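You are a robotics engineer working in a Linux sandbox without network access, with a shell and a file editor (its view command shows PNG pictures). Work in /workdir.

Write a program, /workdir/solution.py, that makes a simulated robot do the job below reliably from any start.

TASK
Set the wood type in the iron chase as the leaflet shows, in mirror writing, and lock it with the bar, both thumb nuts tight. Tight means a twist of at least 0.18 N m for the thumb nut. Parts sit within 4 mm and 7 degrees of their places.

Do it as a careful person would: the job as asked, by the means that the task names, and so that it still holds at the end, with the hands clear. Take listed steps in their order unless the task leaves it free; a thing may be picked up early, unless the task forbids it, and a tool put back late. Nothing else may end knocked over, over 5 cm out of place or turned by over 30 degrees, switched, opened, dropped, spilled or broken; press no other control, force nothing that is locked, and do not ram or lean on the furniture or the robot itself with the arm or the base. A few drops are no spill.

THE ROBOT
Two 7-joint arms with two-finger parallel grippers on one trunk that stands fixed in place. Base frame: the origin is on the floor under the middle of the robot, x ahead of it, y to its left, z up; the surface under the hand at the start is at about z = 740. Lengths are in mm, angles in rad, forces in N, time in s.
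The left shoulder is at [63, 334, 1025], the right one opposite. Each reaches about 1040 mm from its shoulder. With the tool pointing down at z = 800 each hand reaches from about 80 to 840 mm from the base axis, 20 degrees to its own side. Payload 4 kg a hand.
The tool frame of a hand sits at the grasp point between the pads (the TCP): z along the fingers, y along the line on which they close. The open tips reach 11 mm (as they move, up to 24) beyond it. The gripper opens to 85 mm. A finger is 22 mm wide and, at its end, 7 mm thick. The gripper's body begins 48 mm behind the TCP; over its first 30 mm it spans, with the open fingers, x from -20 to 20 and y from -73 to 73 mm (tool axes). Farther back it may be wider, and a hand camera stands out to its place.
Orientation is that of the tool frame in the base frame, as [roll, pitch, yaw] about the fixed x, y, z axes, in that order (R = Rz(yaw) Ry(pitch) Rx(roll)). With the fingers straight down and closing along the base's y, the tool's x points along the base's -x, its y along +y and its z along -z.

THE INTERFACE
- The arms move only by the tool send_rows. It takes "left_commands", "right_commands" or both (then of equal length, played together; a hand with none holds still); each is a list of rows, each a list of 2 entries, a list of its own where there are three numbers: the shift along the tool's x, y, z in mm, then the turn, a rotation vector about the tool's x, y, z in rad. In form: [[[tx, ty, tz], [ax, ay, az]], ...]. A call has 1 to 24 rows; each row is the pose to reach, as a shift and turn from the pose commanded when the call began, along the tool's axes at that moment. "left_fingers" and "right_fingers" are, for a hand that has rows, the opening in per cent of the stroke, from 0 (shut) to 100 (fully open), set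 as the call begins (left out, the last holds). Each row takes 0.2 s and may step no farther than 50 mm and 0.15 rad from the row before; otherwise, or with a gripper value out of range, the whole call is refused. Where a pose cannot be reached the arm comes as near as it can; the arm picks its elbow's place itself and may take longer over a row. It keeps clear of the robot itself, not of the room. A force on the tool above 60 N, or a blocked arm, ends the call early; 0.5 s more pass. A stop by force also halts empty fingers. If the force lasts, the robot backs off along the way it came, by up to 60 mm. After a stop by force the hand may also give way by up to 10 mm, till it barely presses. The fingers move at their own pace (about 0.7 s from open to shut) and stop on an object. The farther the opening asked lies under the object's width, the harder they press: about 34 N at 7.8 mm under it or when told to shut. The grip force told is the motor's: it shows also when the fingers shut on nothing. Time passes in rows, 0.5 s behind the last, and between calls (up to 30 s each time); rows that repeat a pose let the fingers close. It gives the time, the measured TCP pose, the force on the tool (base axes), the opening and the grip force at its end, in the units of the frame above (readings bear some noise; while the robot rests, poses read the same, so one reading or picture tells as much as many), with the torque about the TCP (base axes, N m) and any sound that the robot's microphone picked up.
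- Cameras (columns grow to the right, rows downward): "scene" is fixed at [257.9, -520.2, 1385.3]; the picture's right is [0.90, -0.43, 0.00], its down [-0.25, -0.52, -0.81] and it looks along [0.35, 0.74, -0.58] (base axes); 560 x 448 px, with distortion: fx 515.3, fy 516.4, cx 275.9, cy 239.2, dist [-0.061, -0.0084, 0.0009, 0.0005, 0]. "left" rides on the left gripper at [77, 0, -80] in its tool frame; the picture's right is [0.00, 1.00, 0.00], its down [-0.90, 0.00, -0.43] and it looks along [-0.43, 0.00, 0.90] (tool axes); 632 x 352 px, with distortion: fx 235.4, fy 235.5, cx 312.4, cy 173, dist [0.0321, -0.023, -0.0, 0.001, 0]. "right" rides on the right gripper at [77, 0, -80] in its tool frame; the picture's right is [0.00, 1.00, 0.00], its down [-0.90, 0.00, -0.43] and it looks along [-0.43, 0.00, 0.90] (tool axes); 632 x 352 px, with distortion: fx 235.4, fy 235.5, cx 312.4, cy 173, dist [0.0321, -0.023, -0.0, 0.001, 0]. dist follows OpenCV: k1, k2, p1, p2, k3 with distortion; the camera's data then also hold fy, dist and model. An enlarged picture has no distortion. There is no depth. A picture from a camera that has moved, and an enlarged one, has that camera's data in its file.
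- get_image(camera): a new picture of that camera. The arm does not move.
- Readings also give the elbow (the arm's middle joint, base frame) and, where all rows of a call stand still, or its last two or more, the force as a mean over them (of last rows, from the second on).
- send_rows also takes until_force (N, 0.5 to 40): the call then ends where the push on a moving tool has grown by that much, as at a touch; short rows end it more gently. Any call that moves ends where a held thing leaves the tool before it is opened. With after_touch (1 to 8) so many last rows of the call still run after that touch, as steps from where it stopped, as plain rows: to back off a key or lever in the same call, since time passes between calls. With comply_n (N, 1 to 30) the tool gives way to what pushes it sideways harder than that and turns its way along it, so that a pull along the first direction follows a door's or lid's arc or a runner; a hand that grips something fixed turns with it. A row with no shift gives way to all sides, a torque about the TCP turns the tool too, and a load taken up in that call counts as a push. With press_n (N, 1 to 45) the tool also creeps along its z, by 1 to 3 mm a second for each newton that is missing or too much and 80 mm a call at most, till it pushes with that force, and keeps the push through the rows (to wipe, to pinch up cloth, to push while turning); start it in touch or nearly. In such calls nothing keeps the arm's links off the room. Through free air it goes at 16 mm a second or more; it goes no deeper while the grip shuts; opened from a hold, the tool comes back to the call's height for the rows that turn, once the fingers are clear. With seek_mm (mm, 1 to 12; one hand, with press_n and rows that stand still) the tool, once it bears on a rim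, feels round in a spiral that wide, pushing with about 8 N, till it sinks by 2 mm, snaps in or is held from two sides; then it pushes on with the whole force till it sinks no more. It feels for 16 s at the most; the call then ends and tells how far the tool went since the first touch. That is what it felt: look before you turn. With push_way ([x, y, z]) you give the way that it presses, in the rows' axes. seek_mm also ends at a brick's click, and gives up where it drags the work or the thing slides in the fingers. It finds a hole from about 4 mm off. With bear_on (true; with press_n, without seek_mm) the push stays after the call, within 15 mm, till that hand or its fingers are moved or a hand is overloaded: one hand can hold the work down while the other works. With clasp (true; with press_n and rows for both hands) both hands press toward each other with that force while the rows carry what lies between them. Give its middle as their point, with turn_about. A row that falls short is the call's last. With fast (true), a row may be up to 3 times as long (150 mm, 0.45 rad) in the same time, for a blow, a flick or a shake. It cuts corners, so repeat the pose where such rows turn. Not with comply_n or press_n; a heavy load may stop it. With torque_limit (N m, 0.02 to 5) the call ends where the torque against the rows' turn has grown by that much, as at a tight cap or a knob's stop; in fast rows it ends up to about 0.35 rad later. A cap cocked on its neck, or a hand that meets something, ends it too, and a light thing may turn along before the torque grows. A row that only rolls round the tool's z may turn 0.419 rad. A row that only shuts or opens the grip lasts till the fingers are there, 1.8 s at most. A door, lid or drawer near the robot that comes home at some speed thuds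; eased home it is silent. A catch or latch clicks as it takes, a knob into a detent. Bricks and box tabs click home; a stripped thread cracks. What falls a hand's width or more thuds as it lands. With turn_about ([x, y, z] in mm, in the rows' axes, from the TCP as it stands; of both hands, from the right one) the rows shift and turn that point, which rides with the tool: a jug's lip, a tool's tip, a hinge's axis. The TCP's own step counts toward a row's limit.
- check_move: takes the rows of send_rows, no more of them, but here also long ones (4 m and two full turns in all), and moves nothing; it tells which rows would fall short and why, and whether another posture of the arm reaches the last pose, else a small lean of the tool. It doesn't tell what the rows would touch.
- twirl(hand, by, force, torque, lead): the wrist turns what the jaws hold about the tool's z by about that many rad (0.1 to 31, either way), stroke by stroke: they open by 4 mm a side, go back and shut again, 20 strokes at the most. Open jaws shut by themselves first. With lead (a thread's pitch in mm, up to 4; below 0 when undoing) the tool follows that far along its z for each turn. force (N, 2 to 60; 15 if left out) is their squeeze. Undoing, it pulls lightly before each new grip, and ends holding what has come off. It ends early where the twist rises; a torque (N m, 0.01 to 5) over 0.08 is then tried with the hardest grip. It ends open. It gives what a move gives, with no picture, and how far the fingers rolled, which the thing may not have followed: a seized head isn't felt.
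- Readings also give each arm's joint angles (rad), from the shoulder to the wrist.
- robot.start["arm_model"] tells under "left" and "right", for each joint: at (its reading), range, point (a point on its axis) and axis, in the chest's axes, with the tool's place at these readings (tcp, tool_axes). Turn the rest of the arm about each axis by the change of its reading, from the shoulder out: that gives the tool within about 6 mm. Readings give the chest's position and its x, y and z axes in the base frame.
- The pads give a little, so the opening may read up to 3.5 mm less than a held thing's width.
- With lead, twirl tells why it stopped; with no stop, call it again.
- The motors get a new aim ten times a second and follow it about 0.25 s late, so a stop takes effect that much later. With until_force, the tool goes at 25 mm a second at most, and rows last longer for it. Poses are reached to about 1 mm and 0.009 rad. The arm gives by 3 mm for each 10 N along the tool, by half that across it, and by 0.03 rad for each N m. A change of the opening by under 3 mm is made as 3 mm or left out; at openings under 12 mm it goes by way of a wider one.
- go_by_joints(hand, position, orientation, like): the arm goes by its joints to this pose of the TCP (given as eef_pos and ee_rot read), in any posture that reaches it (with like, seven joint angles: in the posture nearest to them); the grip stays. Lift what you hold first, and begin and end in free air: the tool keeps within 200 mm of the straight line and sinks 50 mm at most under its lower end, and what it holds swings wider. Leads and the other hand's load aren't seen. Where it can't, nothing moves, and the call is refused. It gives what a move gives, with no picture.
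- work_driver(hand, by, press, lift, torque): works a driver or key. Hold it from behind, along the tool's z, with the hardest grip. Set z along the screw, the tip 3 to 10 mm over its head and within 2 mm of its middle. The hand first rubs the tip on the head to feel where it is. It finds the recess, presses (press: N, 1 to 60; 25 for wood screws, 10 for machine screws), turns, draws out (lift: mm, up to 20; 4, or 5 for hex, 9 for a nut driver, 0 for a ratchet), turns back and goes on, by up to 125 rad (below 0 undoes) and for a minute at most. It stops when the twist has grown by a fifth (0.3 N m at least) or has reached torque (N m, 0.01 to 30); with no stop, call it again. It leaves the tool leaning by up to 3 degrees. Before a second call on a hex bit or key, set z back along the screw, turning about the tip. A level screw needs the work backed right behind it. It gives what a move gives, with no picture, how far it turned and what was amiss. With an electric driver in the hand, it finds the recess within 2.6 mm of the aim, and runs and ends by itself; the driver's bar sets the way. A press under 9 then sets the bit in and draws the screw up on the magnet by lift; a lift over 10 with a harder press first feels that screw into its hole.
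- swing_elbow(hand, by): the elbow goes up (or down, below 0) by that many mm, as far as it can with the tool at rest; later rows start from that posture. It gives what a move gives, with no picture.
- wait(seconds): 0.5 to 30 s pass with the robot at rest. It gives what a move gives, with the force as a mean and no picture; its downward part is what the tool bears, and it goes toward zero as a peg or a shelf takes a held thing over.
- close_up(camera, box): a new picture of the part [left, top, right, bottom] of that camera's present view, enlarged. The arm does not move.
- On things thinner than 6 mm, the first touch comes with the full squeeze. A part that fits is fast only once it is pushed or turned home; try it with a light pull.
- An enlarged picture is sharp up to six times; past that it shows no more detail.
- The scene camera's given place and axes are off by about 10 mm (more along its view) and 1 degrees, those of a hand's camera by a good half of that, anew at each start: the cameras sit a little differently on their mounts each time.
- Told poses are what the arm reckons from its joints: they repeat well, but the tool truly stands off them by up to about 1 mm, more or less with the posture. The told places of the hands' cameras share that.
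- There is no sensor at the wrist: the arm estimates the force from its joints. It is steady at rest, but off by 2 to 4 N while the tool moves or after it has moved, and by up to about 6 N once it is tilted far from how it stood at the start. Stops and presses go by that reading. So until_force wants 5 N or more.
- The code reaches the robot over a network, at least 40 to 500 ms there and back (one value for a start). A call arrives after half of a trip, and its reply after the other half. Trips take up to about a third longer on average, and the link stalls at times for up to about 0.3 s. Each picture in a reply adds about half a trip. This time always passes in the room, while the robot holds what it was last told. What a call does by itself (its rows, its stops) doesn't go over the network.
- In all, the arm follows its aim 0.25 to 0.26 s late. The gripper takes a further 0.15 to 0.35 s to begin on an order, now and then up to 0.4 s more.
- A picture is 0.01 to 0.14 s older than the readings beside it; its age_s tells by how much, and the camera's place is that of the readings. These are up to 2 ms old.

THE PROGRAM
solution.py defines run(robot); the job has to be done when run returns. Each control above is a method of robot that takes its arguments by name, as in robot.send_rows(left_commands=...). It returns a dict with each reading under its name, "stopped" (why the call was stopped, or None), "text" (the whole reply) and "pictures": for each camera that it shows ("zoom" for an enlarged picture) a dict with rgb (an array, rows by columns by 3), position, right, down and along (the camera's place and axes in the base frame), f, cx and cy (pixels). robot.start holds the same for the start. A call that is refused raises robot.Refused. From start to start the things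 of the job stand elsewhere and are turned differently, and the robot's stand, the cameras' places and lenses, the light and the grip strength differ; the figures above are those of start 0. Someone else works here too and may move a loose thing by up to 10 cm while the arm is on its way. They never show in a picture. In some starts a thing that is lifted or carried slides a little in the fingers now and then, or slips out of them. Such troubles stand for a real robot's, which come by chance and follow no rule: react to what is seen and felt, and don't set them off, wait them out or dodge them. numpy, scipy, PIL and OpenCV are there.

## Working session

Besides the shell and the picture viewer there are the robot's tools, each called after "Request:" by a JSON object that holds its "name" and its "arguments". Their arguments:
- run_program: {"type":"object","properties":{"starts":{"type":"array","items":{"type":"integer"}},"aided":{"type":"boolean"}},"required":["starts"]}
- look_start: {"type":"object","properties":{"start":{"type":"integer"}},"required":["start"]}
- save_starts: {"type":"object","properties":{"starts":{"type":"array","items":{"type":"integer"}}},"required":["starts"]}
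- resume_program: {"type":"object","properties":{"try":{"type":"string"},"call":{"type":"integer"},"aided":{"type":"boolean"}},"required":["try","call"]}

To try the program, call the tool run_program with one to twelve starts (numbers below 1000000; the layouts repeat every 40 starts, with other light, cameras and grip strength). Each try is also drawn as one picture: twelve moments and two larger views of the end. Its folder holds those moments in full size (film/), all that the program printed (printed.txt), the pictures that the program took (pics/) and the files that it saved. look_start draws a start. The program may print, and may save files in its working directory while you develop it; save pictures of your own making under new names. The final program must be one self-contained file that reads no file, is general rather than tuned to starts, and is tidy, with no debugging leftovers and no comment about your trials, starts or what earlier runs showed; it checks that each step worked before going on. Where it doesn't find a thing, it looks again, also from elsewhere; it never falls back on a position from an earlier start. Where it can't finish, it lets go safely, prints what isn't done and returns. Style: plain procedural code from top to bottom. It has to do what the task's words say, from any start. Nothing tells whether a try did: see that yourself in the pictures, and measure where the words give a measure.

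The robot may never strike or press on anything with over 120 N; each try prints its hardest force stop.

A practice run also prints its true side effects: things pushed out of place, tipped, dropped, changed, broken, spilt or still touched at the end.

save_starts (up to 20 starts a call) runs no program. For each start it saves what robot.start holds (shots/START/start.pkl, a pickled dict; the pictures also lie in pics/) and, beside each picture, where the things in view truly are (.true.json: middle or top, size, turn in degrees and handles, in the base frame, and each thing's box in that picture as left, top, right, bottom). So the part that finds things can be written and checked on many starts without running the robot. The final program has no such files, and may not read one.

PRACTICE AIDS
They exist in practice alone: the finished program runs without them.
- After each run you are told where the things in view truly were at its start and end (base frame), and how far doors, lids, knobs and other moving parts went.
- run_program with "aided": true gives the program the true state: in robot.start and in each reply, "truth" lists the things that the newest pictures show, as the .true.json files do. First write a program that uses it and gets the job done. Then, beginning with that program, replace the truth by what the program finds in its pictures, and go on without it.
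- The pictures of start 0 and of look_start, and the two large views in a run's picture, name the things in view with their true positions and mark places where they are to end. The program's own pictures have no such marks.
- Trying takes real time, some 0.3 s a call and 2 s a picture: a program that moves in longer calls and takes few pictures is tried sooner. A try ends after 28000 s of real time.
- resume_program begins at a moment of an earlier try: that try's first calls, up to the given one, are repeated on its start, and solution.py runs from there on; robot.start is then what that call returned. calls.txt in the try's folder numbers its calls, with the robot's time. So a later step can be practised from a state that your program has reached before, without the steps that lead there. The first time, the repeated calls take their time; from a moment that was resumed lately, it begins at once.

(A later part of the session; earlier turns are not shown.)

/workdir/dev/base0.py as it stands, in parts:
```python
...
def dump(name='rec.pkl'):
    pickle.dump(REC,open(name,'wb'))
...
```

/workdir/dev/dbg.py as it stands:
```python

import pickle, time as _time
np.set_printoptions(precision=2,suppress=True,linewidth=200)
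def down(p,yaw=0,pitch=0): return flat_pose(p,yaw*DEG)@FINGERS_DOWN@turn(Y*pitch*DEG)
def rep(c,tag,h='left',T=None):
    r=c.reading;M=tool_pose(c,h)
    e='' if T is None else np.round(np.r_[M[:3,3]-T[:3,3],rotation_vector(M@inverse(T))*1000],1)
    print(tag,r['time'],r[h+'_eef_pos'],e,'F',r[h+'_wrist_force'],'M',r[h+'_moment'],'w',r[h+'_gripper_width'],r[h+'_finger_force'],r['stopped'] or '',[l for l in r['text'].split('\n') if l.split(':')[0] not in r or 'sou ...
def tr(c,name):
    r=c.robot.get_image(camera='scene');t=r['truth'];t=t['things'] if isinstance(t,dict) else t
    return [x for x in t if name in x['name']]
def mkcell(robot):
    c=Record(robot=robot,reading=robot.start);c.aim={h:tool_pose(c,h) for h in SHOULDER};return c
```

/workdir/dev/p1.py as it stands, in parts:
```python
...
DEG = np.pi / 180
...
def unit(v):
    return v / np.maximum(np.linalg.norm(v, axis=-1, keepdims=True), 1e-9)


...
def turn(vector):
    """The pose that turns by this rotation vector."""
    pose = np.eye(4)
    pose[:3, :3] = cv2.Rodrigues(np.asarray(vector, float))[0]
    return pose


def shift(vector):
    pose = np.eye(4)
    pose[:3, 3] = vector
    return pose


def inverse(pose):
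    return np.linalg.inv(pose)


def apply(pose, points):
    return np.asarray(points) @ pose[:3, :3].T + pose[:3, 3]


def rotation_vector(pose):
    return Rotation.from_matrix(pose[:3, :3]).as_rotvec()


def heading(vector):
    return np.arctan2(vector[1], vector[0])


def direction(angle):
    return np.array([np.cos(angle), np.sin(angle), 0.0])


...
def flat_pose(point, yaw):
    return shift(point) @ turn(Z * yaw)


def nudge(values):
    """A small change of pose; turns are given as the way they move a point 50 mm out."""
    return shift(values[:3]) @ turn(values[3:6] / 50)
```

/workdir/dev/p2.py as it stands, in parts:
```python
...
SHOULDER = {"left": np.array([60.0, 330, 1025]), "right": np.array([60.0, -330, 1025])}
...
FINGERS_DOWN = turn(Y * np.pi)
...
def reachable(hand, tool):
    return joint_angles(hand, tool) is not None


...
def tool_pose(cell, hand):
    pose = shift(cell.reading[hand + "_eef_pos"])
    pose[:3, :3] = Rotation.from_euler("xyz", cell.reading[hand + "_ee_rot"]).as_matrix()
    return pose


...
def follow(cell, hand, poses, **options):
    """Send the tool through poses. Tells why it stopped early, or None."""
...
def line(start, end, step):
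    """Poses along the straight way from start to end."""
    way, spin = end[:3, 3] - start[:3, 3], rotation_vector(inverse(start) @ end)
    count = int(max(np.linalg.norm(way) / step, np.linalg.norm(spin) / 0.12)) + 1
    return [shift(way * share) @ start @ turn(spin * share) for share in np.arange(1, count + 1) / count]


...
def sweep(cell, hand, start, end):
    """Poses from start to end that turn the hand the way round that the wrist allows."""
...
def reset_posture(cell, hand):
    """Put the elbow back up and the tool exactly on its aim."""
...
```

```bash
cd /workdir; cat > dev/p3.py <<'E'

# ---------------------------------------------------------------- shapes of the parts
#
# The chase's frame lies in the middle of its top, as in the leaflet's view from above:
# x runs along the slots, away from the studs, and y points to the upper line.
# Every other part has its frame in the middle of its body, z up when it lies right.

TABLE = 740.0
BOARD = np.array([300.0, 440.0, 9.0])
CHASE = np.array([168.0, 168.0, 18.0])
SLOT_LENGTH, SLOT_WIDTH, SLOT_DEPTH, SLOT_Y = 136.0, 27.1, 9.3, 24.0
STUDS = np.array([[-55.5, 68.0, 11.0], [-55.5, -68.0, 11.0]])
BLOCK_LENGTH, BLOCK_HEIGHT, RELIEF = 26.0, 21.4, 1.6
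NUT_RADIUS, NUT_HEIGHT, BORE = 13.0, 16.0, 3.35
PLATE, HANDLE, TONGUE = np.array([162.0, 24, 5]), np.array([42.0, 12, 14.5]), np.array([25.0, 24, 8.5])

# The two lines, each from the closed end of its slot toward the bar.
LINES = {SLOT_Y: ["T", "H", "A", "N", "K"], -SLOT_Y: ["red leaf", "Y", "O", "U", "green leaf"]}
WIDTH = {"T": 20, "H": 22, "A": 24, "N": 23, "K": 21,
         "red leaf": 23.5, "Y": 22, "O": 20.5, "U": 20.5, "green leaf": 23.5}


def mirrored(half):
    return half + [(-x, y) for x, y in half[::-1] if x]


def half_turned(half):
    return half + [(-x, -y) for x, y in half]


def rectangle(size, x=0.0, y=0.0):
    return [(x + i * size[0] / 2, y + j * size[1] / 2) for i, j in ((1, -1), (1, 1), (-1, 1), (-1, -1))]


def circle(radius, x=0.0, count=12):
    return [(x + radius * np.cos(a), radius * np.sin(a)) for a in np.arange(count) * 2 * np.pi / count]


# Outlines of the raised faces, anticlockwise; holes run the other way.
LEAF = [mirrored([(0.4, -10.8), (0.5, -6.7), (6.8, -7.1), (6.1, -4.7), (10.0, -0.9), (8.9, 0.1), (9.6, 3.6),
                  (6.8, 2.8), (5.9, 4.0), (3.4, 2.0), (4.0, 7.2), (2.2, 6.8), (0, 10.7)])]
GLYPHS = {
    "T": [mirrored([(1.6, -10.4), (1.6, 7.2), (7.9, 7.2), (7.9, 10.4)])],
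    "H": [mirrored([(5.7, -1.6), (5.7, -10.4), (8.9, -10.4), (8.9, 10.4), (5.7, 10.4), (5.7, 1.6)])],
    "A": [mirrored([(5.0, -5.5), (7.2, -10.4), (9.9, -10.4), (9.9, -8.4), (1.9, 10.4)]),
          [(0, 6.4), (3.7, -2.3), (-3.7, -2.3)]],
    "N": [half_turned([(-6.2, -10.4), (6.2, 5.2), (6.2, -10.4), (9.4, -10.4), (9.4, 10.4)])],
    "K": [[(5.2, -10.4), (8.4, -10.4), (8.4, 10.4), (5.2, 10.4), (5.2, 1.2), (-4.3, 10.4), (-8.4, 10.4),
           (-0.4, 1.9), (-8.4, -10.4), (-4.8, -10.4), (2.3, -0.8), (5.2, -3.5)]],
    "Y": [mirrored([(1.6, -10.4), (1.6, -1.2), (8.9, 9.1), (8.9, 10.4), (5.8, 10.4), (0, 2.3)])],
    "O": [mirrored([(0, -10.5), (3.6, -9.9), (5.9, -8.5), (7.6, -6), (8.2, -3.3), (8.2, 3.3), (7.6, 6),
                    (5.9, 8.5), (3.6, 9.9), (0, 10.5)]),
          mirrored([(0, 7.2), (2.4, 6.8), (4.4, 4.9), (5, 2.8), (5, -2.8), (4.4, -4.9), (2.4, -6.8), (0, -7.2)])],
    "U": [mirrored([(0, -10.5), (3.7, -9.9), (6.1, -8.3), (7.7, -5.9), (8.2, -3), (8.2, 10.4), (5, 10.4),
                    (5, -2.6), (4.3, -4.9), (2.4, -6.6), (0, -7.1)])],
    "red leaf": LEAF, "green leaf": LEAF}

# When an edge shows: by whether its face and its wall look toward the camera (no/no, no/yes, yes/no, yes/yes).
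CORNER, RIM, FOOT, SKYLINE, FLAT = range(5)
SHOWS = np.array([[0, 1, 1, 1], [0, 0, 1, 0], [0, 0, 0, 1], [0, 1, 1, 0], [0, 0, 1, 1]], bool)


def ring(polygon, z, face, rule, spacing, sign=0):
    """Edge samples round a level polygon. A row is: point, tangent, face normal, wall normal, rule, sign.

    The sign is 1 where the picture gets brighter along the wall's normal, -1 where darker, 0 if unknown.
    """
    corners = np.c_[np.array(polygon, float), np.full(len(polygon), z)]
    rows = []
    for a, b in zip(corners, np.roll(corners, -1, axis=0)):
        count, tangent = int(np.linalg.norm(b - a) / spacing + 0.5), unit(b - a)
        rows += [np.r_[a + (b - a) * (i + 0.5) / count, tangent, face, np.cross(tangent, Z), rule, sign]
                 for i in range(count)]
    return np.reshape(rows, (-1, 14))


def relief(polygon, low, high, spacing, sign):
    """The outline of a dark raised shape: its rim where the wall is hidden, else the wall's foot."""
    return np.vstack([ring(polygon, high, Z, RIM, spacing, sign), ring(polygon, low, Z, FOOT, spacing, sign)])


def prism(polygon, low, high, spacing, upright=CORNER):
    corners = np.c_[np.array(polygon, float), np.zeros(len(polygon))]
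    walls = np.cross(unit(np.roll(corners, -1, axis=0) - corners), Z)
    count = int((high - low) / spacing + 0.5)
    posts = [np.r_[corner + Z * (low + (high - low) * (i + 0.5) / count), Z, walls[k - 1], walls[k], upright, 0]
             for k, corner in enumerate(corners) for i in range(count)]
    return np.vstack([ring(polygon, high, Z, CORNER, spacing), ring(polygon, low, -Z, CORNER, spacing)] + posts)


def block_edges(name):
    top = BLOCK_HEIGHT / 2
    body = prism(rectangle((WIDTH.get(name, 22), BLOCK_LENGTH)), -top, top, 3)
    return np.vstack([body] + [relief(outline, top, top + RELIEF, 2.5, 1) for outline in GLYPHS.get(name, [])])


def nut_edges():
    top, bore = NUT_HEIGHT / 2, circle(BORE)[::-1]
    return np.vstack([prism(circle(NUT_RADIUS, count=24), -top, top, 3, SKYLINE),
                      ring(bore, top, Z, FLAT, 1.7), ring(bore, -top, -Z, FLAT, 1.7)])


def bar_edges():
    top = PLATE[2] / 2
    plate = prism(rectangle(PLATE), -top, top, 4)
    plate = plate[(abs(plate[:, 0]) < PLATE[0] / 2 - 3) | (abs(plate[:, 1]) < PLATE[1] / 2 - 3)]
    holes = [ring(circle(BORE, y)[::-1], top, Z, FLAT, 1.7) for y in STUDS[:, 1]]
    return np.vstack([plate, ring(rectangle(HANDLE), top + HANDLE[2], Z, CORNER, 4)] + holes)


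def chase_edges():
    body = relief(rectangle(CHASE), -CHASE[2], 0, 7, 1)
    body = body[abs(body[:, :2]).min(axis=1) < CHASE[0] / 2 - 8]
    slots = [relief(rectangle((SLOT_LENGTH, SLOT_WIDTH), 0, y)[::-1], -SLOT_DEPTH, 0, 5, 1) for y in LINES]
    return np.vstack([body] + slots)


EDGES = {name: block_edges(name) for name in list(GLYPHS) + ["block"]}
EDGES.update(nut=nut_edges(), bar=bar_edges(), chase=chase_edges())

E
cat > dev/p4.py <<'E'

# ---------------------------------------------------------------- pictures

def camera_pose(picture):
    pose = shift(picture["position"])
    pose[:3, :3] = Rotation.from_matrix(np.c_[picture["right"], picture["down"], picture["along"]]).as_matrix()
    return pose


def project(view, points):
    """Pixels of points given in the camera's frame."""
    return points[..., :2] / np.maximum(points[..., 2:], 1) * view.focus + view.centre


def sample(image, pixels):
    return cv2.remap(image, pixels.astype(np.float32), None, cv2.INTER_LINEAR, borderValue=[np.nan] * 3)


def take_view(cell, hand, point, zoom):
    """An enlarged picture from a hand's camera, round a point."""
    wide = cell.robot.start["pictures"][hand]
    size = np.array(wide["rgb"].shape[1::-1])
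    ray = apply(inverse(tool_pose(cell, hand) @ cell.mount[hand]), point)
    half = size / zoom / 2
    middle = np.clip(ray[:2] / ray[2] * wide["f"] + [wide["cx"], wide["cy"]], half, size - half)
    picture = cell.robot.close_up(camera=hand, box=np.r_[middle - half, middle + half].tolist())["pictures"]["zoom"]
    tool = camera_pose(picture) @ inverse(cell.told_mount[hand])
    return Record(image=cv2.GaussianBlur(picture["rgb"].astype(np.float32), (0, 0), 0.7), focus=picture["f"],
                  centre=np.array([picture["cx"], picture["cy"]]), tool=tool, camera=tool @ cell.mount[hand])


def flatten(view, plane, half, scale):
    """The view drawn on the x-y plane of a pose: columns follow its x, rows its y."""
    axes = [np.arange(-reach, reach + scale / 2, scale) for reach in half]
    grid = np.dstack(np.meshgrid(*axes) + (np.zeros((len(axes[1]), len(axes[0]))),))
    image, shrink = view.image, scale * view.focus / abs(view.camera[2, 3] - plane[2, 3])
    if shrink > 1.5:
        image = cv2.GaussianBlur(image, (0, 0), 0.4 * shrink)
    return sample(image, project(view, apply(inverse(view.camera) @ plane, grid)))


def blueness(image):
    return (image[..., 2] - image[..., 0]) / (image[..., 2] + image[..., 0] + 10)


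# ---------------------------------------------------------------- fitting shapes to edges

def visible_edges(edges, view, pose):
    """The samples that face the camera, with their pixels and normals in the picture. The pose is in the camera's frame."""
    toward = unit(inverse(pose)[:3, 3] - edges[:, :3])
    face, wall = (toward * edges[:, 6:9]).sum(axis=1), (toward * edges[:, 9:12]).sum(axis=1)
    end_on = abs((toward * edges[:, 3:6]).sum(axis=1)) > 0.97
    edges = edges[SHOWS[edges[:, 12].astype(int), 2 * (face > 0) + (wall > 0)] & ~end_on]
    pixels = project(view, apply(pose, edges[:, :3]))
    tangent = unit(project(view, apply(pose, edges[:, :3] + edges[:, 3:6])) - pixels)
    return edges, pixels, np.c_[-tangent[:, 1], tangent[:, 0]]


def find_edges(edges, view, pose, reach):
    """Where the picture shows each sample's edge, within reach mm of where the pose puts it."""
    edges, pixels, normals = visible_edges(edges, view, pose)
    if not len(edges):
        return None
    mm = apply(pose, edges[:, :3])[:, 2] / view.focus
    steps = np.linspace(-1, 1, 2 * int(np.clip(reach / mm.mean(), 3, 60)) + 1)
    stride = steps[1] - steps[0]
    offsets = np.r_[-1 - 2 * stride, -1 - stride, steps, 1 + stride, 1 + 2 * stride] * (reach / mm)[:, None]
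    profile = np.log(sample(view.image, pixels[:, None] + normals[:, None] * offsets[..., None]) + 25)
    change = profile[:, 2:] - profile[:, :-2]
    inside = np.isfinite(change).all(axis=(1, 2))
    change = np.nan_to_num(change)
    strength = np.linalg.norm(change, axis=2) * (change.sum(axis=2) * edges[:, 13:] >= 0)
    peak = (strength[:, 1:-1] >= strength[:, :-2]) & (strength[:, 1:-1] > strength[:, 2:])
    merit = np.minimum(strength[:, 1:-1], 0.35 + 0.1 * strength[:, 1:-1]) * peak * (1 - 0.6 * steps ** 2)
    best, each = merit.argmax(axis=1) + 1, np.arange(len(edges))
    before, at, after = strength[each, best - 1], strength[each, best], strength[each, best + 1]
    fine = np.clip(0.5 * (before - after) / np.minimum(before - 2 * at + after, -1e-6), -0.5, 0.5)
    offset = (steps[best - 1] + fine * stride) * reach
    weight = np.clip((at - 0.03) / 0.15, 0, 1) * (merit.max(axis=1) > 0)
    return Record(points=edges[inside, :3], normals=normals[inside], mm=mm[inside], offset=offset[inside],
                  pixels=(pixels + normals * (offset / mm)[:, None])[inside], weight=weight[inside])


def fit_edges(edges, views, place, spread, reaches):
    """Find the values for which place(values, view), a pose in the camera's frame, fits the views.

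    spread tells how far each value may be from nought. Gives the values and the share of edges that match.
    """
    spread = np.array(spread, float)
    values, free = np.zeros(len(spread)), np.flatnonzero(spread)
    for reach in reaches:
        found = [(view, find_edges(edges, view, place(values, view), reach)) for view in views]
        found = [(view, seen) for view, seen in found if seen is not None and len(seen.points)]
        if not found:
            return values, 0.0

        def misses(trial):
            return np.concatenate([((project(view, apply(place(trial, view), seen.points)) - seen.pixels)
                                    * seen.normals).sum(axis=1) * seen.mm for view, seen in found])

        weight, miss = np.concatenate([seen.weight for _, seen in found]), misses(values)
        slopes = np.array([(misses(values + 0.01 * np.eye(len(values))[i]) - miss) / 0.01 for i in free]).T
        step, prior = np.zeros(len(free)), spread[free] ** -2
        for scale in np.array([0.6, 0.35, 0.2, 0.2]) * reach:
            trust = weight / (1 + ((miss + slopes @ step) / scale) ** 2) ** 2 / (2 * scale) ** 2
            step = -np.linalg.solve(slopes.T * trust @ slopes + np.diag(prior),
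                                    slopes.T * trust @ miss + prior * values[free])
        values[free] += step
    return values, float(np.mean(weight * np.exp(-((miss + slopes @ step) / 0.45) ** 2)))


def fit_pose(name, views, pose, spread, reaches):
    """Refine the pose of a part. The spread is for shifts and turns along the base's axes."""
    def moved(values):
        return shift(pose[:3, 3]) @ nudge(values) @ shift(-pose[:3, 3]) @ pose

    values, match = fit_edges(EDGES[name], views, lambda v, view: inverse(view.camera) @ moved(v), spread, reaches)
    return moved(values), match


def spot_chase(view, near):
    """The chase's rough pose: a dark square with two light slots. Its ends may be swapped."""
    flat = flatten(view, shift(near), (260, 260), 2.5).max(axis=2)
    flat = np.log(np.nan_to_num(flat, nan=np.nanmedian(flat)) + 25)
    grid = np.dstack(np.meshgrid(*[np.arange(-42, 43) * 2.5] * 2))
    best = (-1.0, None)
    for yaw in np.arange(0, np.pi, 3 * DEG):
        x, y = abs(grid @ turn(Z * yaw)[:2, :2]).transpose(2, 0, 1)
        slots = (x < SLOT_LENGTH / 2) & (abs(y - SLOT_Y) < SLOT_WIDTH / 2)
        pattern = cv2.GaussianBlur((slots + 0.7 * (np.maximum(x, y) > CHASE[0] / 2)).astype(np.float32), (0, 0), 1)
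        _, score, _, corner = cv2.minMaxLoc(cv2.matchTemplate(flat, pattern, cv2.TM_CCOEFF_NORMED))
        if score > best[0]:
            best = (score, flat_pose(near + np.r_[(np.array(corner) + 42) * 2.5 - 260, 0], yaw))
    return best[1] if best[0] > 0.5 else None


def with_lettering_below(views, chase):
    """Of the chase's two ways round, the one with its name and the studs where they belong."""
    def marks(pose):
        patches = [flatten(view, pose @ shift([x, y, 0]), half, 1).max(axis=2) for view in views
                   for x, y, half in ((20, -66, (38, 5)), (-55.5, 68, (7, 7)), (-55.5, -68, (7, 7)))]
        return np.mean([np.std(np.log(patch + 25)) for patch in patches if np.isfinite(patch).all()] or [0])

    return max((chase, chase @ turn(Z * np.pi)), key=marks)


def fit_mount(cell, hand, views, chase, reaches, height_spread=4.0):
    """Fit the camera's place on the hand and the chase's pose to views from several sides."""
    def mount(values):
        return cell.mount[hand] @ nudge(values[:6])

    def place(values, view):
        return inverse(view.tool @ mount(values)) @ chase @ nudge(values[6:])

    spread = [8, 8, 8, 0.6, 0.6, 0.6, 20, 20, height_spread, 0.1, 0.1, 3]
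    values, match = fit_edges(EDGES["chase"], views, place, spread, reaches)
    cell.mount[hand] = mount(values)
    for view in views:
        view.camera = view.tool @ cell.mount[hand]
    return chase @ nudge(values[6:]), match

E
cat > dev/collect.py <<'E'
def sighting(cell,hand,eye,roll,lean):
    az=heading(eye-SHOULDER[hand])
    for l in np.arange(lean,41*DEG,5*DEG):
        tool=turn(np.cross(direction(az),Z)*l)@turn(Z*(az+np.pi+roll))@FINGERS_DOWN
        tool=shift(eye-apply(tool,cell.mount[hand][:3,3]))@tool
        if reachable(hand,tool) and tool[2,3]>840:return tool
def goto(c,h,T):
    follow(c,h,sweep(c,h,c.aim[h],T))
    if abs(c.reading[h+'_joint angles'][2])>0.35 or np.linalg.norm(tool_pose(c,h)[:3,3]-T[:3,3])>3:
        print('reset',c.reading[h+'_joint angles'],np.linalg.norm(tool_pose(c,h)[:3,3]-T[:3,3]).round(1));reset_posture(c,h)
def pack(v):
    return dict(image=np.round(v.image).astype(np.uint8),focus=v.focus,centre=v.centre,tool=v.tool,camera=v.camera)
def run(robot):
    t0=_time.time()
    c=mkcell(robot);P=robot.start['pictures']
    c.told_mount={h:inverse(tool_pose(c,h))@camera_pose(P[h]) for h in SHOULDER};c.mount=dict(c.told_mount)
    p=P['scene'];m=cv2.morphologyEx((blueness(p['rgb'].astype(np.float32))>0.22).astype(np.uint8),cv2.MORPH_OPEN,np.ones((3,3)))
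    m&=p['rgb'][...,2]>1.15*p['rgb'][...,1]
    v,u=np.nonzero(m);C=camera_pose(p);r=np.c_[(u-p['cx'])/p['f'],(v-p['cy'])/p['f'],np.ones(len(u))]@C[:3,:3].T
    Q=C[:3,3]+r*((749-C[2,3])/r[:,2:]);B=np.percentile(Q,[3,97],axis=0).mean(0)
    goto(c,'right',down([330,-430,1060],-200))
    h='left';near=np.r_[B[:2],767]
    goto(c,h,sighting(c,h,near+[20,0,330],0,15*DEG));v=take_view(c,h,near+[20,0,0],1.2)
    chase=spot_chase(v,near);views=[v]
    chase,m=fit_mount(c,h,views,chase,[10,6,3,2]);chase=with_lettering_below(views,chase)
    for roll in(-65,-135,65,135,0):
        X0=chase[:3,3];az=heading(X0-SHOULDER[h])
        eye=X0+direction(az+roll*DEG)*(80 if roll else 30)+[0,0,230]
        T=sighting(c,h,eye,roll*DEG,0 if roll else 25*DEG)
        if T is None:print('no pose',roll);continue
        goto(c,h,T);views.append(take_view(c,h,X0,1.5))
        chase,m=fit_mount(c,h,views,chase,[18,12,6,3,1.5,1]);
    D=inverse(c.told_mount[h])@c.mount[h]
    print('board',B,'chase',chase[:3,3],round(heading(chase[:3,0])/DEG,2),rotation_vector(chase)[:2]*1000,'match',round(m,2),'mount',D[:3,3],rotation_vector(D)/DEG)
    out=dict(cal=[pack(v) for v in views],mount=c.mount[h],told=c.told_mount[h],chase=chase,over=[],close=[],board=B)
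    things={}
    for i,dx in enumerate((-190,-20,130)):
        for dy in (-120,50,220)[::1 if i%2==0 else -1]:
            eye=np.r_[B[0]+dx,B[1]+dy,1060];T=sighting(c,h,eye,-heading(eye-SHOULDER[h]),12*DEG)
            if T is None:print('no pose',eye);continue
            goto(c,h,T);v=take_view(c,h,apply(T@c.mount[h],[0,-31,100]),1.75);out['over'].append(pack(v))
            t=robot.get_image(camera=h)['truth'];t=t['things'] if isinstance(t,dict) else t
            for x in t:things[x['name']+str(x['centre'])]=x
    out['things']=list(things.values())
    for t in sorted(things.values(),key=lambda t:t['centre'][1]):
        if not any(k in t['name'] for k in('block','thumb nut','locking')):continue
        X0=np.array(t['centre']);az=heading(X0-SHOULDER[h]);vs=[]
        for a,b in((0,0),(-70,80),(-70,-80)):
            T=sighting(c,h,X0+direction(az)*a+direction(az+np.pi/2)*b+[0,0,215],0,25*DEG if a==0 else 5*DEG)
            if T is None:continue
            goto(c,h,T);vs.append(pack(take_view(c,h,X0,1.8 if 'bar' in t['name'] else 3.5)))
        out['close'].append((t,vs))
    pickle.dump(out,open('data.pkl','wb'));print('real',_time.time()-t0)
E
cat dev/p1.py dev/p2.py dev/p3.py dev/p4.py dev/dbg.py dev/collect.py > solution.py; python3 -c "import solution as s; print({k:len(v) for k,v in s.EDGES.items()})"
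```

```text
{'T': 150, 'H': 184, 'A': 178, 'N': 192, 'K': 178, 'Y': 154, 'O': 168, 'U': 164, 'red leaf': 168, 'green leaf': 168, 'block': 92, 'nut': 192, 'bar': 224, 'chase': 432}
```

Request:
{"name": "run_program", "arguments": {"starts": [6,26], "aided": true}}

```text
start 6: the program ran to its end; ended at 153 s after 113 calls; force stops 0; side effects: none; picture: runs/014_start6/film.png
truly, at the start (base frame, mm): iron chase middle [635.0, 60.0, 763.0], turned -90.0 degrees; letter t block middle [725.0, 174.0, 761.0], turned 16.0 degrees; letter h block middle [640.0, -110.0, 761.0], turned -111.0 degrees; letter a block middle [520.0, 140.0, 761.0], turned -107.0 degrees; letter n block middle [750.0, -139.0, 761.0], turned 177.0 degrees; letter k block middle [665.0, 365.0, 752.0], turned -165.0 degrees; red leaf block middle [535.0, 367.0, 752.0], turned 78.0 degrees; letter y block middle [503.0, -135.0, 761.0], turned 58.0 degrees; letter o block middle [418.0, 27.0, 752.0], turned -151.0 degrees; letter u block middle [555.0, 296.0, 756.0], turned -158.0 degrees; green leaf block middle [486.0, -31.0, 761.0], turned 110.0 degrees; locking bar middle [800.0, 179.0, 752.0], turned 179.0 degrees; thumb nut middle [466.0, 102.0, 749.0], turned -174.0 degrees; thumb nut middle [451.0, 151.0, 748.0], turned 4.0 degrees; yellow leaf blotter middle [527.0, -263.0, 763.0], turned -90.0 degrees; blue project board middle [625.0, 60.0, 744.0], turned -90.0 degrees
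truly, at the end (base frame, mm): iron chase middle [635.0, 60.0, 763.0], turned -90.0 degrees; letter t block middle [725.0, 174.0, 761.0], turned 16.0 degrees; letter h block middle [640.0, -110.0, 761.0], turned -111.0 degrees; letter a block middle [520.0, 140.0, 761.0], turned -107.0 degrees; letter n block middle [750.0, -139.0, 761.0], turned 177.0 degrees; letter k block middle [665.0, 365.0, 752.0], turned -165.0 degrees; red leaf block middle [535.0, 367.0, 752.0], turned 78.0 degrees; letter y block middle [503.0, -135.0, 761.0], turned 58.0 degrees; letter o block middle [418.0, 27.0, 752.0], turned -151.0 degrees; letter u block middle [555.0, 296.0, 756.0], turned -158.0 degrees; green leaf block middle [486.0, -31.0, 761.0], turned 110.0 degrees; locking bar middle [800.0, 179.0, 752.0], turned 179.0 degrees; thumb nut middle [466.0, 102.0, 749.0], turned -174.0 degrees; thumb nut middle [451.0, 151.0, 748.0], turned 4.0 degrees; blue project board middle [625.0, 60.0, 744.0], turned -90.0 degrees; steel washer middle [530.0, -449.0, 760.0], turned -90.0 degrees
reset [0.175, -0.063, 0.508, 1.869, 0.028, 1.328, -0.024] 1.0
reset [0.648, 0.536, 0.351, 1.342, -0.232, 1.038, 0.173] 0.3
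reset [0.267, 0.96, -0.501, 0.855, 0.408, 1.403, 2.246] 0.5
reset [0.691, 0.97, 0.702, 0.871, -0.564, 1.45, -0.974] 0.6
board [623.45  51.45 749.  ] chase [635.43  60.32 767.74] -89.71 [-0.05  0.46] match 0.55 mount [-0.37  1.33 -8.57] [-0.41  0.19 -0.21]
reset [0.367, 0.625, -0.469, 1.634, 0.356, 0.873, -0.297] 1.2
real 56.64396691322327

start 26: the program ran to its end; ended at 132 s after 119 calls; force stops 0; side effects: none; picture: runs/014_start26/film.png
truly, at the start (base frame, mm): iron chase middle [685.0, 60.0, 763.0], turned -90.0 degrees; letter t block middle [555.0, -35.0, 761.0], turned 164.0 degrees; letter h block middle [526.0, 25.0, 761.0], turned 31.0 degrees; letter a block middle [708.0, 249.0, 761.0], turned -93.0 degrees; letter n block middle [816.0, -79.0, 761.0], turned -44.0 degrees; letter k block middle [686.0, 327.0, 752.0], turned -128.0 degrees; red leaf block middle [617.0, 256.0, 761.0], turned 76.0 degrees; letter y block middle [640.0, -81.0, 761.0], turned 157.0 degrees; letter o block middle [809.0, 4.0, 761.0], turned -77.0 degrees; letter u block middle [576.0, 94.0, 761.0], turned 6.0 degrees; green leaf block middle [704.0, -57.0, 761.0], turned 121.0 degrees; locking bar middle [431.0, 89.0, 754.0], turned 27.0 degrees; thumb nut middle [817.0, 200.0, 757.0], turned 83.0 degrees; thumb nut middle [517.0, -124.0, 752.0], turned 42.0 degrees; yellow leaf blotter middle [577.0, -263.0, 763.0], turned -90.0 degrees; blue project board middle [675.0, 60.0, 744.0], turned -90.0 degrees
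truly, at the end (base frame, mm): iron chase middle [685.0, 60.0, 763.0], turned -90.0 degrees; letter t block middle [555.0, -35.0, 761.0], turned 164.0 degrees; letter h block middle [526.0, 25.0, 761.0], turned 31.0 degrees; letter a block middle [708.0, 249.0, 761.0], turned -93.0 degrees; letter n block middle [816.0, -79.0, 761.0], turned -44.0 degrees; letter k block middle [686.0, 327.0, 752.0], turned -128.0 degrees; red leaf block middle [617.0, 256.0, 761.0], turned 76.0 degrees; letter y block middle [640.0, -81.0, 761.0], turned 157.0 degrees; letter o block middle [809.0, 4.0, 761.0], turned -77.0 degrees; letter u block middle [576.0, 94.0, 761.0], turned 6.0 degrees; green leaf block middle [704.0, -57.0, 761.0], turned 121.0 degrees; locking bar middle [431.0, 89.0, 754.0], turned 27.0 degrees; thumb nut middle [817.0, 200.0, 757.0], turned 83.0 degrees; thumb nut middle [517.0, -124.0, 752.0], turned 42.0 degrees; blue project board middle [675.0, 60.0, 744.0], turned -90.0 degrees; wing nut middle [580.0, -392.0, 758.0], turned 0.0 degrees
reset [0.084, -0.056, 0.428, 1.864, 0.019, 1.333, -0.014] 1.0
reset [0.321, 1.1, -0.429, 0.494, 0.377, 1.585, 1.134] 0.8
reset [0.489, 1.091, 0.44, 0.485, -0.386, 1.602, -2.332] 1.0
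reset [0.168, 0.777, -0.447, 1.405, 0.56, 0.63, -0.414] 0.7
board [664.59  62.42 749.  ] chase [684.76  59.85 767.05] -90.36 [-1.94  1.02] match 0.56 mount [-3.13 -2.38 -2.72] [ 0.28 -0.39  0.69]
reset [0.827, 0.538, 0.494, 1.745, -0.337, 0.85, 0.304] 1.1
real 54.62272000312805
```

```bash
cd /workdir; ls; ls dev runs; wc -l dev/*.py; cat dev/p1.py dev/p2.py
```

```text
dev
pics
runs
shots
solution.py
start0
dev:
base0.py
cal0.pkl
collect.py
dbg.py
fit0.py
fit1.py
fit2.py
kin0.py
mont.py
p1.py
p2.py
p3.py
p4.py
v1.py
v2.py

runs:
002_start1
004_start0
005_start0
006_start0
007_start0
008_start0
009_start0
010_start0
011_start0
012_start0
013_start0
014_start26
014_start6
   88 dev/base0.py
   53 dev/collect.py
   13 dev/dbg.py
   63 dev/fit0.py
   41 dev/fit1.py
   35 dev/fit2.py
   20 dev/kin0.py
   13 dev/mont.py
   75 dev/p1.py
  104 dev/p2.py
  120 dev/p3.py
  161 dev/p4.py
   20 dev/v1.py
    8 dev/v2.py
  814 total
"""Set THANK / YOU in mirror writing in the iron chase and lock it with the bar and nuts.

Lengths are in mm, angles in rad, poses are 4 x 4 matrices in the base frame.
"""
from types import SimpleNamespace as Record

import cv2
import numpy as np
from scipy.spatial.transform import Rotation

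DEG = np.pi / 180
X, Y, Z = np.eye(3)


class Unfinished(Exception):
    """The job cannot be carried on."""


# ---------------------------------------------------------------- poses

def unit(v):
    return v / np.maximum(np.linalg.norm(v, axis=-1, keepdims=True), 1e-9)


def wrap(angle):
    return (angle + np.pi) % (2 * np.pi) - np.pi


def turn(vector):
    """The pose that turns by this rotation vector."""
    pose = np.eye(4)
    pose[:3, :3] = cv2.Rodrigues(np.asarray(vector, float))[0]
    return pose


def shift(vector):
    pose = np.eye(4)
    pose[:3, 3] = vector
    return pose


def inverse(pose):
    return np.linalg.inv(pose)


def apply(pose, points):
    return np.asarray(points) @ pose[:3, :3].T + pose[:3, 3]


def rotation_vector(pose):
    return Rotation.from_matrix(pose[:3, :3]).as_rotvec()


def heading(vector):
    return np.arctan2(vector[1], vector[0])


def direction(angle):
    return np.array([np.cos(angle), np.sin(angle), 0.0])


def swing(start, end):
    """The rotation vector of the shortest turn from one unit vector to another."""
    axis = np.cross(start, end)
    return unit(axis) * np.arctan2(np.linalg.norm(axis), start @ end)


def flat_pose(point, yaw):
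    return shift(point) @ turn(Z * yaw)


def nudge(values):
    """A small change of pose; turns are given as the way they move a point 50 mm out."""
    return shift(values[:3]) @ turn(values[3:6] / 50)


# ---------------------------------------------------------------- the arms

UPPER_ARM, FOREARM, HAND_LENGTH = 420.8, 314.4, 309.5
REACH = 722                      # shoulder to wrist, with the elbow still a little bent
WRIST_ROLL = 2.88
SHOULDER = {"left": np.array([60.0, 330, 1025]), "right": np.array([60.0, -330, 1025])}
JOINT_SIGNS = {"left": np.array([-1, 1, 1, 1, 1, 1, 1]), "right": np.array([1, 1, -1, 1, -1, 1, -1])}
FINGERS_DOWN = turn(Y * np.pi)
STROKE = 85.0


def joint_angles(hand, tool):
    """The joint angles for a tool pose, elbow up, or None where that is out of range."""
    arm = tool[:3, 3] - HAND_LENGTH * tool[:3, 2] - SHOULDER[hand]
    span = np.linalg.norm(arm)
    if not 260 < span < REACH:
        return None
    elbow = np.arccos((span ** 2 - UPPER_ARM ** 2 - FOREARM ** 2) / (2 * UPPER_ARM * FOREARM))
    lean = np.arccos(arm[2] / span) - np.arctan2(FOREARM * np.sin(elbow), UPPER_ARM + FOREARM * np.cos(elbow))
    rest = (turn(Z * heading(arm)) @ turn(Y * (lean + elbow))).T @ tool
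    wrist = [np.arctan2(rest[1, 2], rest[0, 2]), np.arccos(rest[2, 2]), np.arctan2(-rest[2, 1], rest[2, 0])]
    if abs(wrist[0]) > 1.3 or not 0.25 < wrist[1] < 1.95 or abs(wrist[2]) > WRIST_ROLL:
        return None
    return JOINT_SIGNS[hand] * np.array([heading(arm), lean, 0, elbow] + wrist)


def reachable(hand, tool):
    return joint_angles(hand, tool) is not None


def command(cell, control, **arguments):
    cell.reading = getattr(cell.robot, control)(**arguments)
    return cell.reading


def tool_pose(cell, hand):
    pose = shift(cell.reading[hand + "_eef_pos"])
    pose[:3, :3] = Rotation.from_euler("xyz", cell.reading[hand + "_ee_rot"]).as_matrix()
    return pose


def opening(cell, hand):
    return cell.reading[hand + "_gripper_width"]


def follow(cell, hand, poses, **options):
    """Send the tool through poses. Tells why it stopped early, or None."""
    for first in range(0, len(poses), 20):
        leg, start = poses[first:first + 20], cell.aim[hand]
        steps = [inverse(start) @ pose for pose in leg]
        rows = [[step[:3, 3].tolist(), rotation_vector(step).tolist()] for step in steps]
        stopped = command(cell, "send_rows", **{hand + "_commands": rows}, **options)["stopped"]
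        if stopped or "press_n" in options:
            cell.aim[hand] = tool_pose(cell, hand)
            return stopped
        cell.aim[hand] = leg[-1]
    return None


def line(start, end, step):
    """Poses along the straight way from start to end."""
    way, spin = end[:3, 3] - start[:3, 3], rotation_vector(inverse(start) @ end)
    count = int(max(np.linalg.norm(way) / step, np.linalg.norm(spin) / 0.12)) + 1
    return [shift(way * share) @ start @ turn(spin * share) for share in np.arange(1, count + 1) / count]


def move(cell, hand, pose, step=25, **options):
    return follow(cell, hand, line(cell.aim[hand], pose, step), **options)


def move_by(cell, hand, way, step=25, **options):
    return move(cell, hand, shift(way) @ cell.aim[hand], step, **options)


def sweep(cell, hand, start, end):
    """Poses from start to end that turn the hand the way round that the wrist allows."""
    tilts = [swing(-Z, pose[:3, 2]) for pose in (start, end)]
    yaws = [heading(-(turn(-tilt) @ pose)[:3, 0]) for tilt, pose in zip(tilts, (start, end))]
    joints = JOINT_SIGNS[hand] * (joint_angles(hand, end) - cell.reading[hand + "_joint angles"])
    expected = joints[0] + joints[2] + joints[4] * 0.3 - joints[6]
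    spin = expected + wrap(yaws[1] - yaws[0] - expected)
    way, lean = end[:3, 3] - start[:3, 3], tilts[1] - tilts[0]
    count = int(max(np.linalg.norm(way) / 40, (abs(spin) + np.linalg.norm(lean)) / 0.14)) + 1
    return [shift(start[:3, 3] + way * share) @ turn(tilts[0] + lean * share)
            @ turn(Z * (yaws[0] + spin * share)) @ FINGERS_DOWN for share in np.arange(1, count + 1) / count]


def set_fingers(cell, hand, width):
    follow(cell, hand, [cell.aim[hand]], **{hand + "_fingers": float(np.clip(width / STROKE * 100, 0, 100))})


def reset_posture(cell, hand):
    """Put the elbow back up and the tool exactly on its aim."""
    pose = cell.aim[hand]
    joints = joint_angles(hand, pose)
    if joints is None:
        return
    try:
        command(cell, "go_by_joints", hand=hand, position=pose[:3, 3].tolist(), like=joints.tolist(),
                orientation=Rotation.from_matrix(pose[:3, :3]).as_euler("xyz").tolist())
    except cell.robot.Refused:
        pass
```

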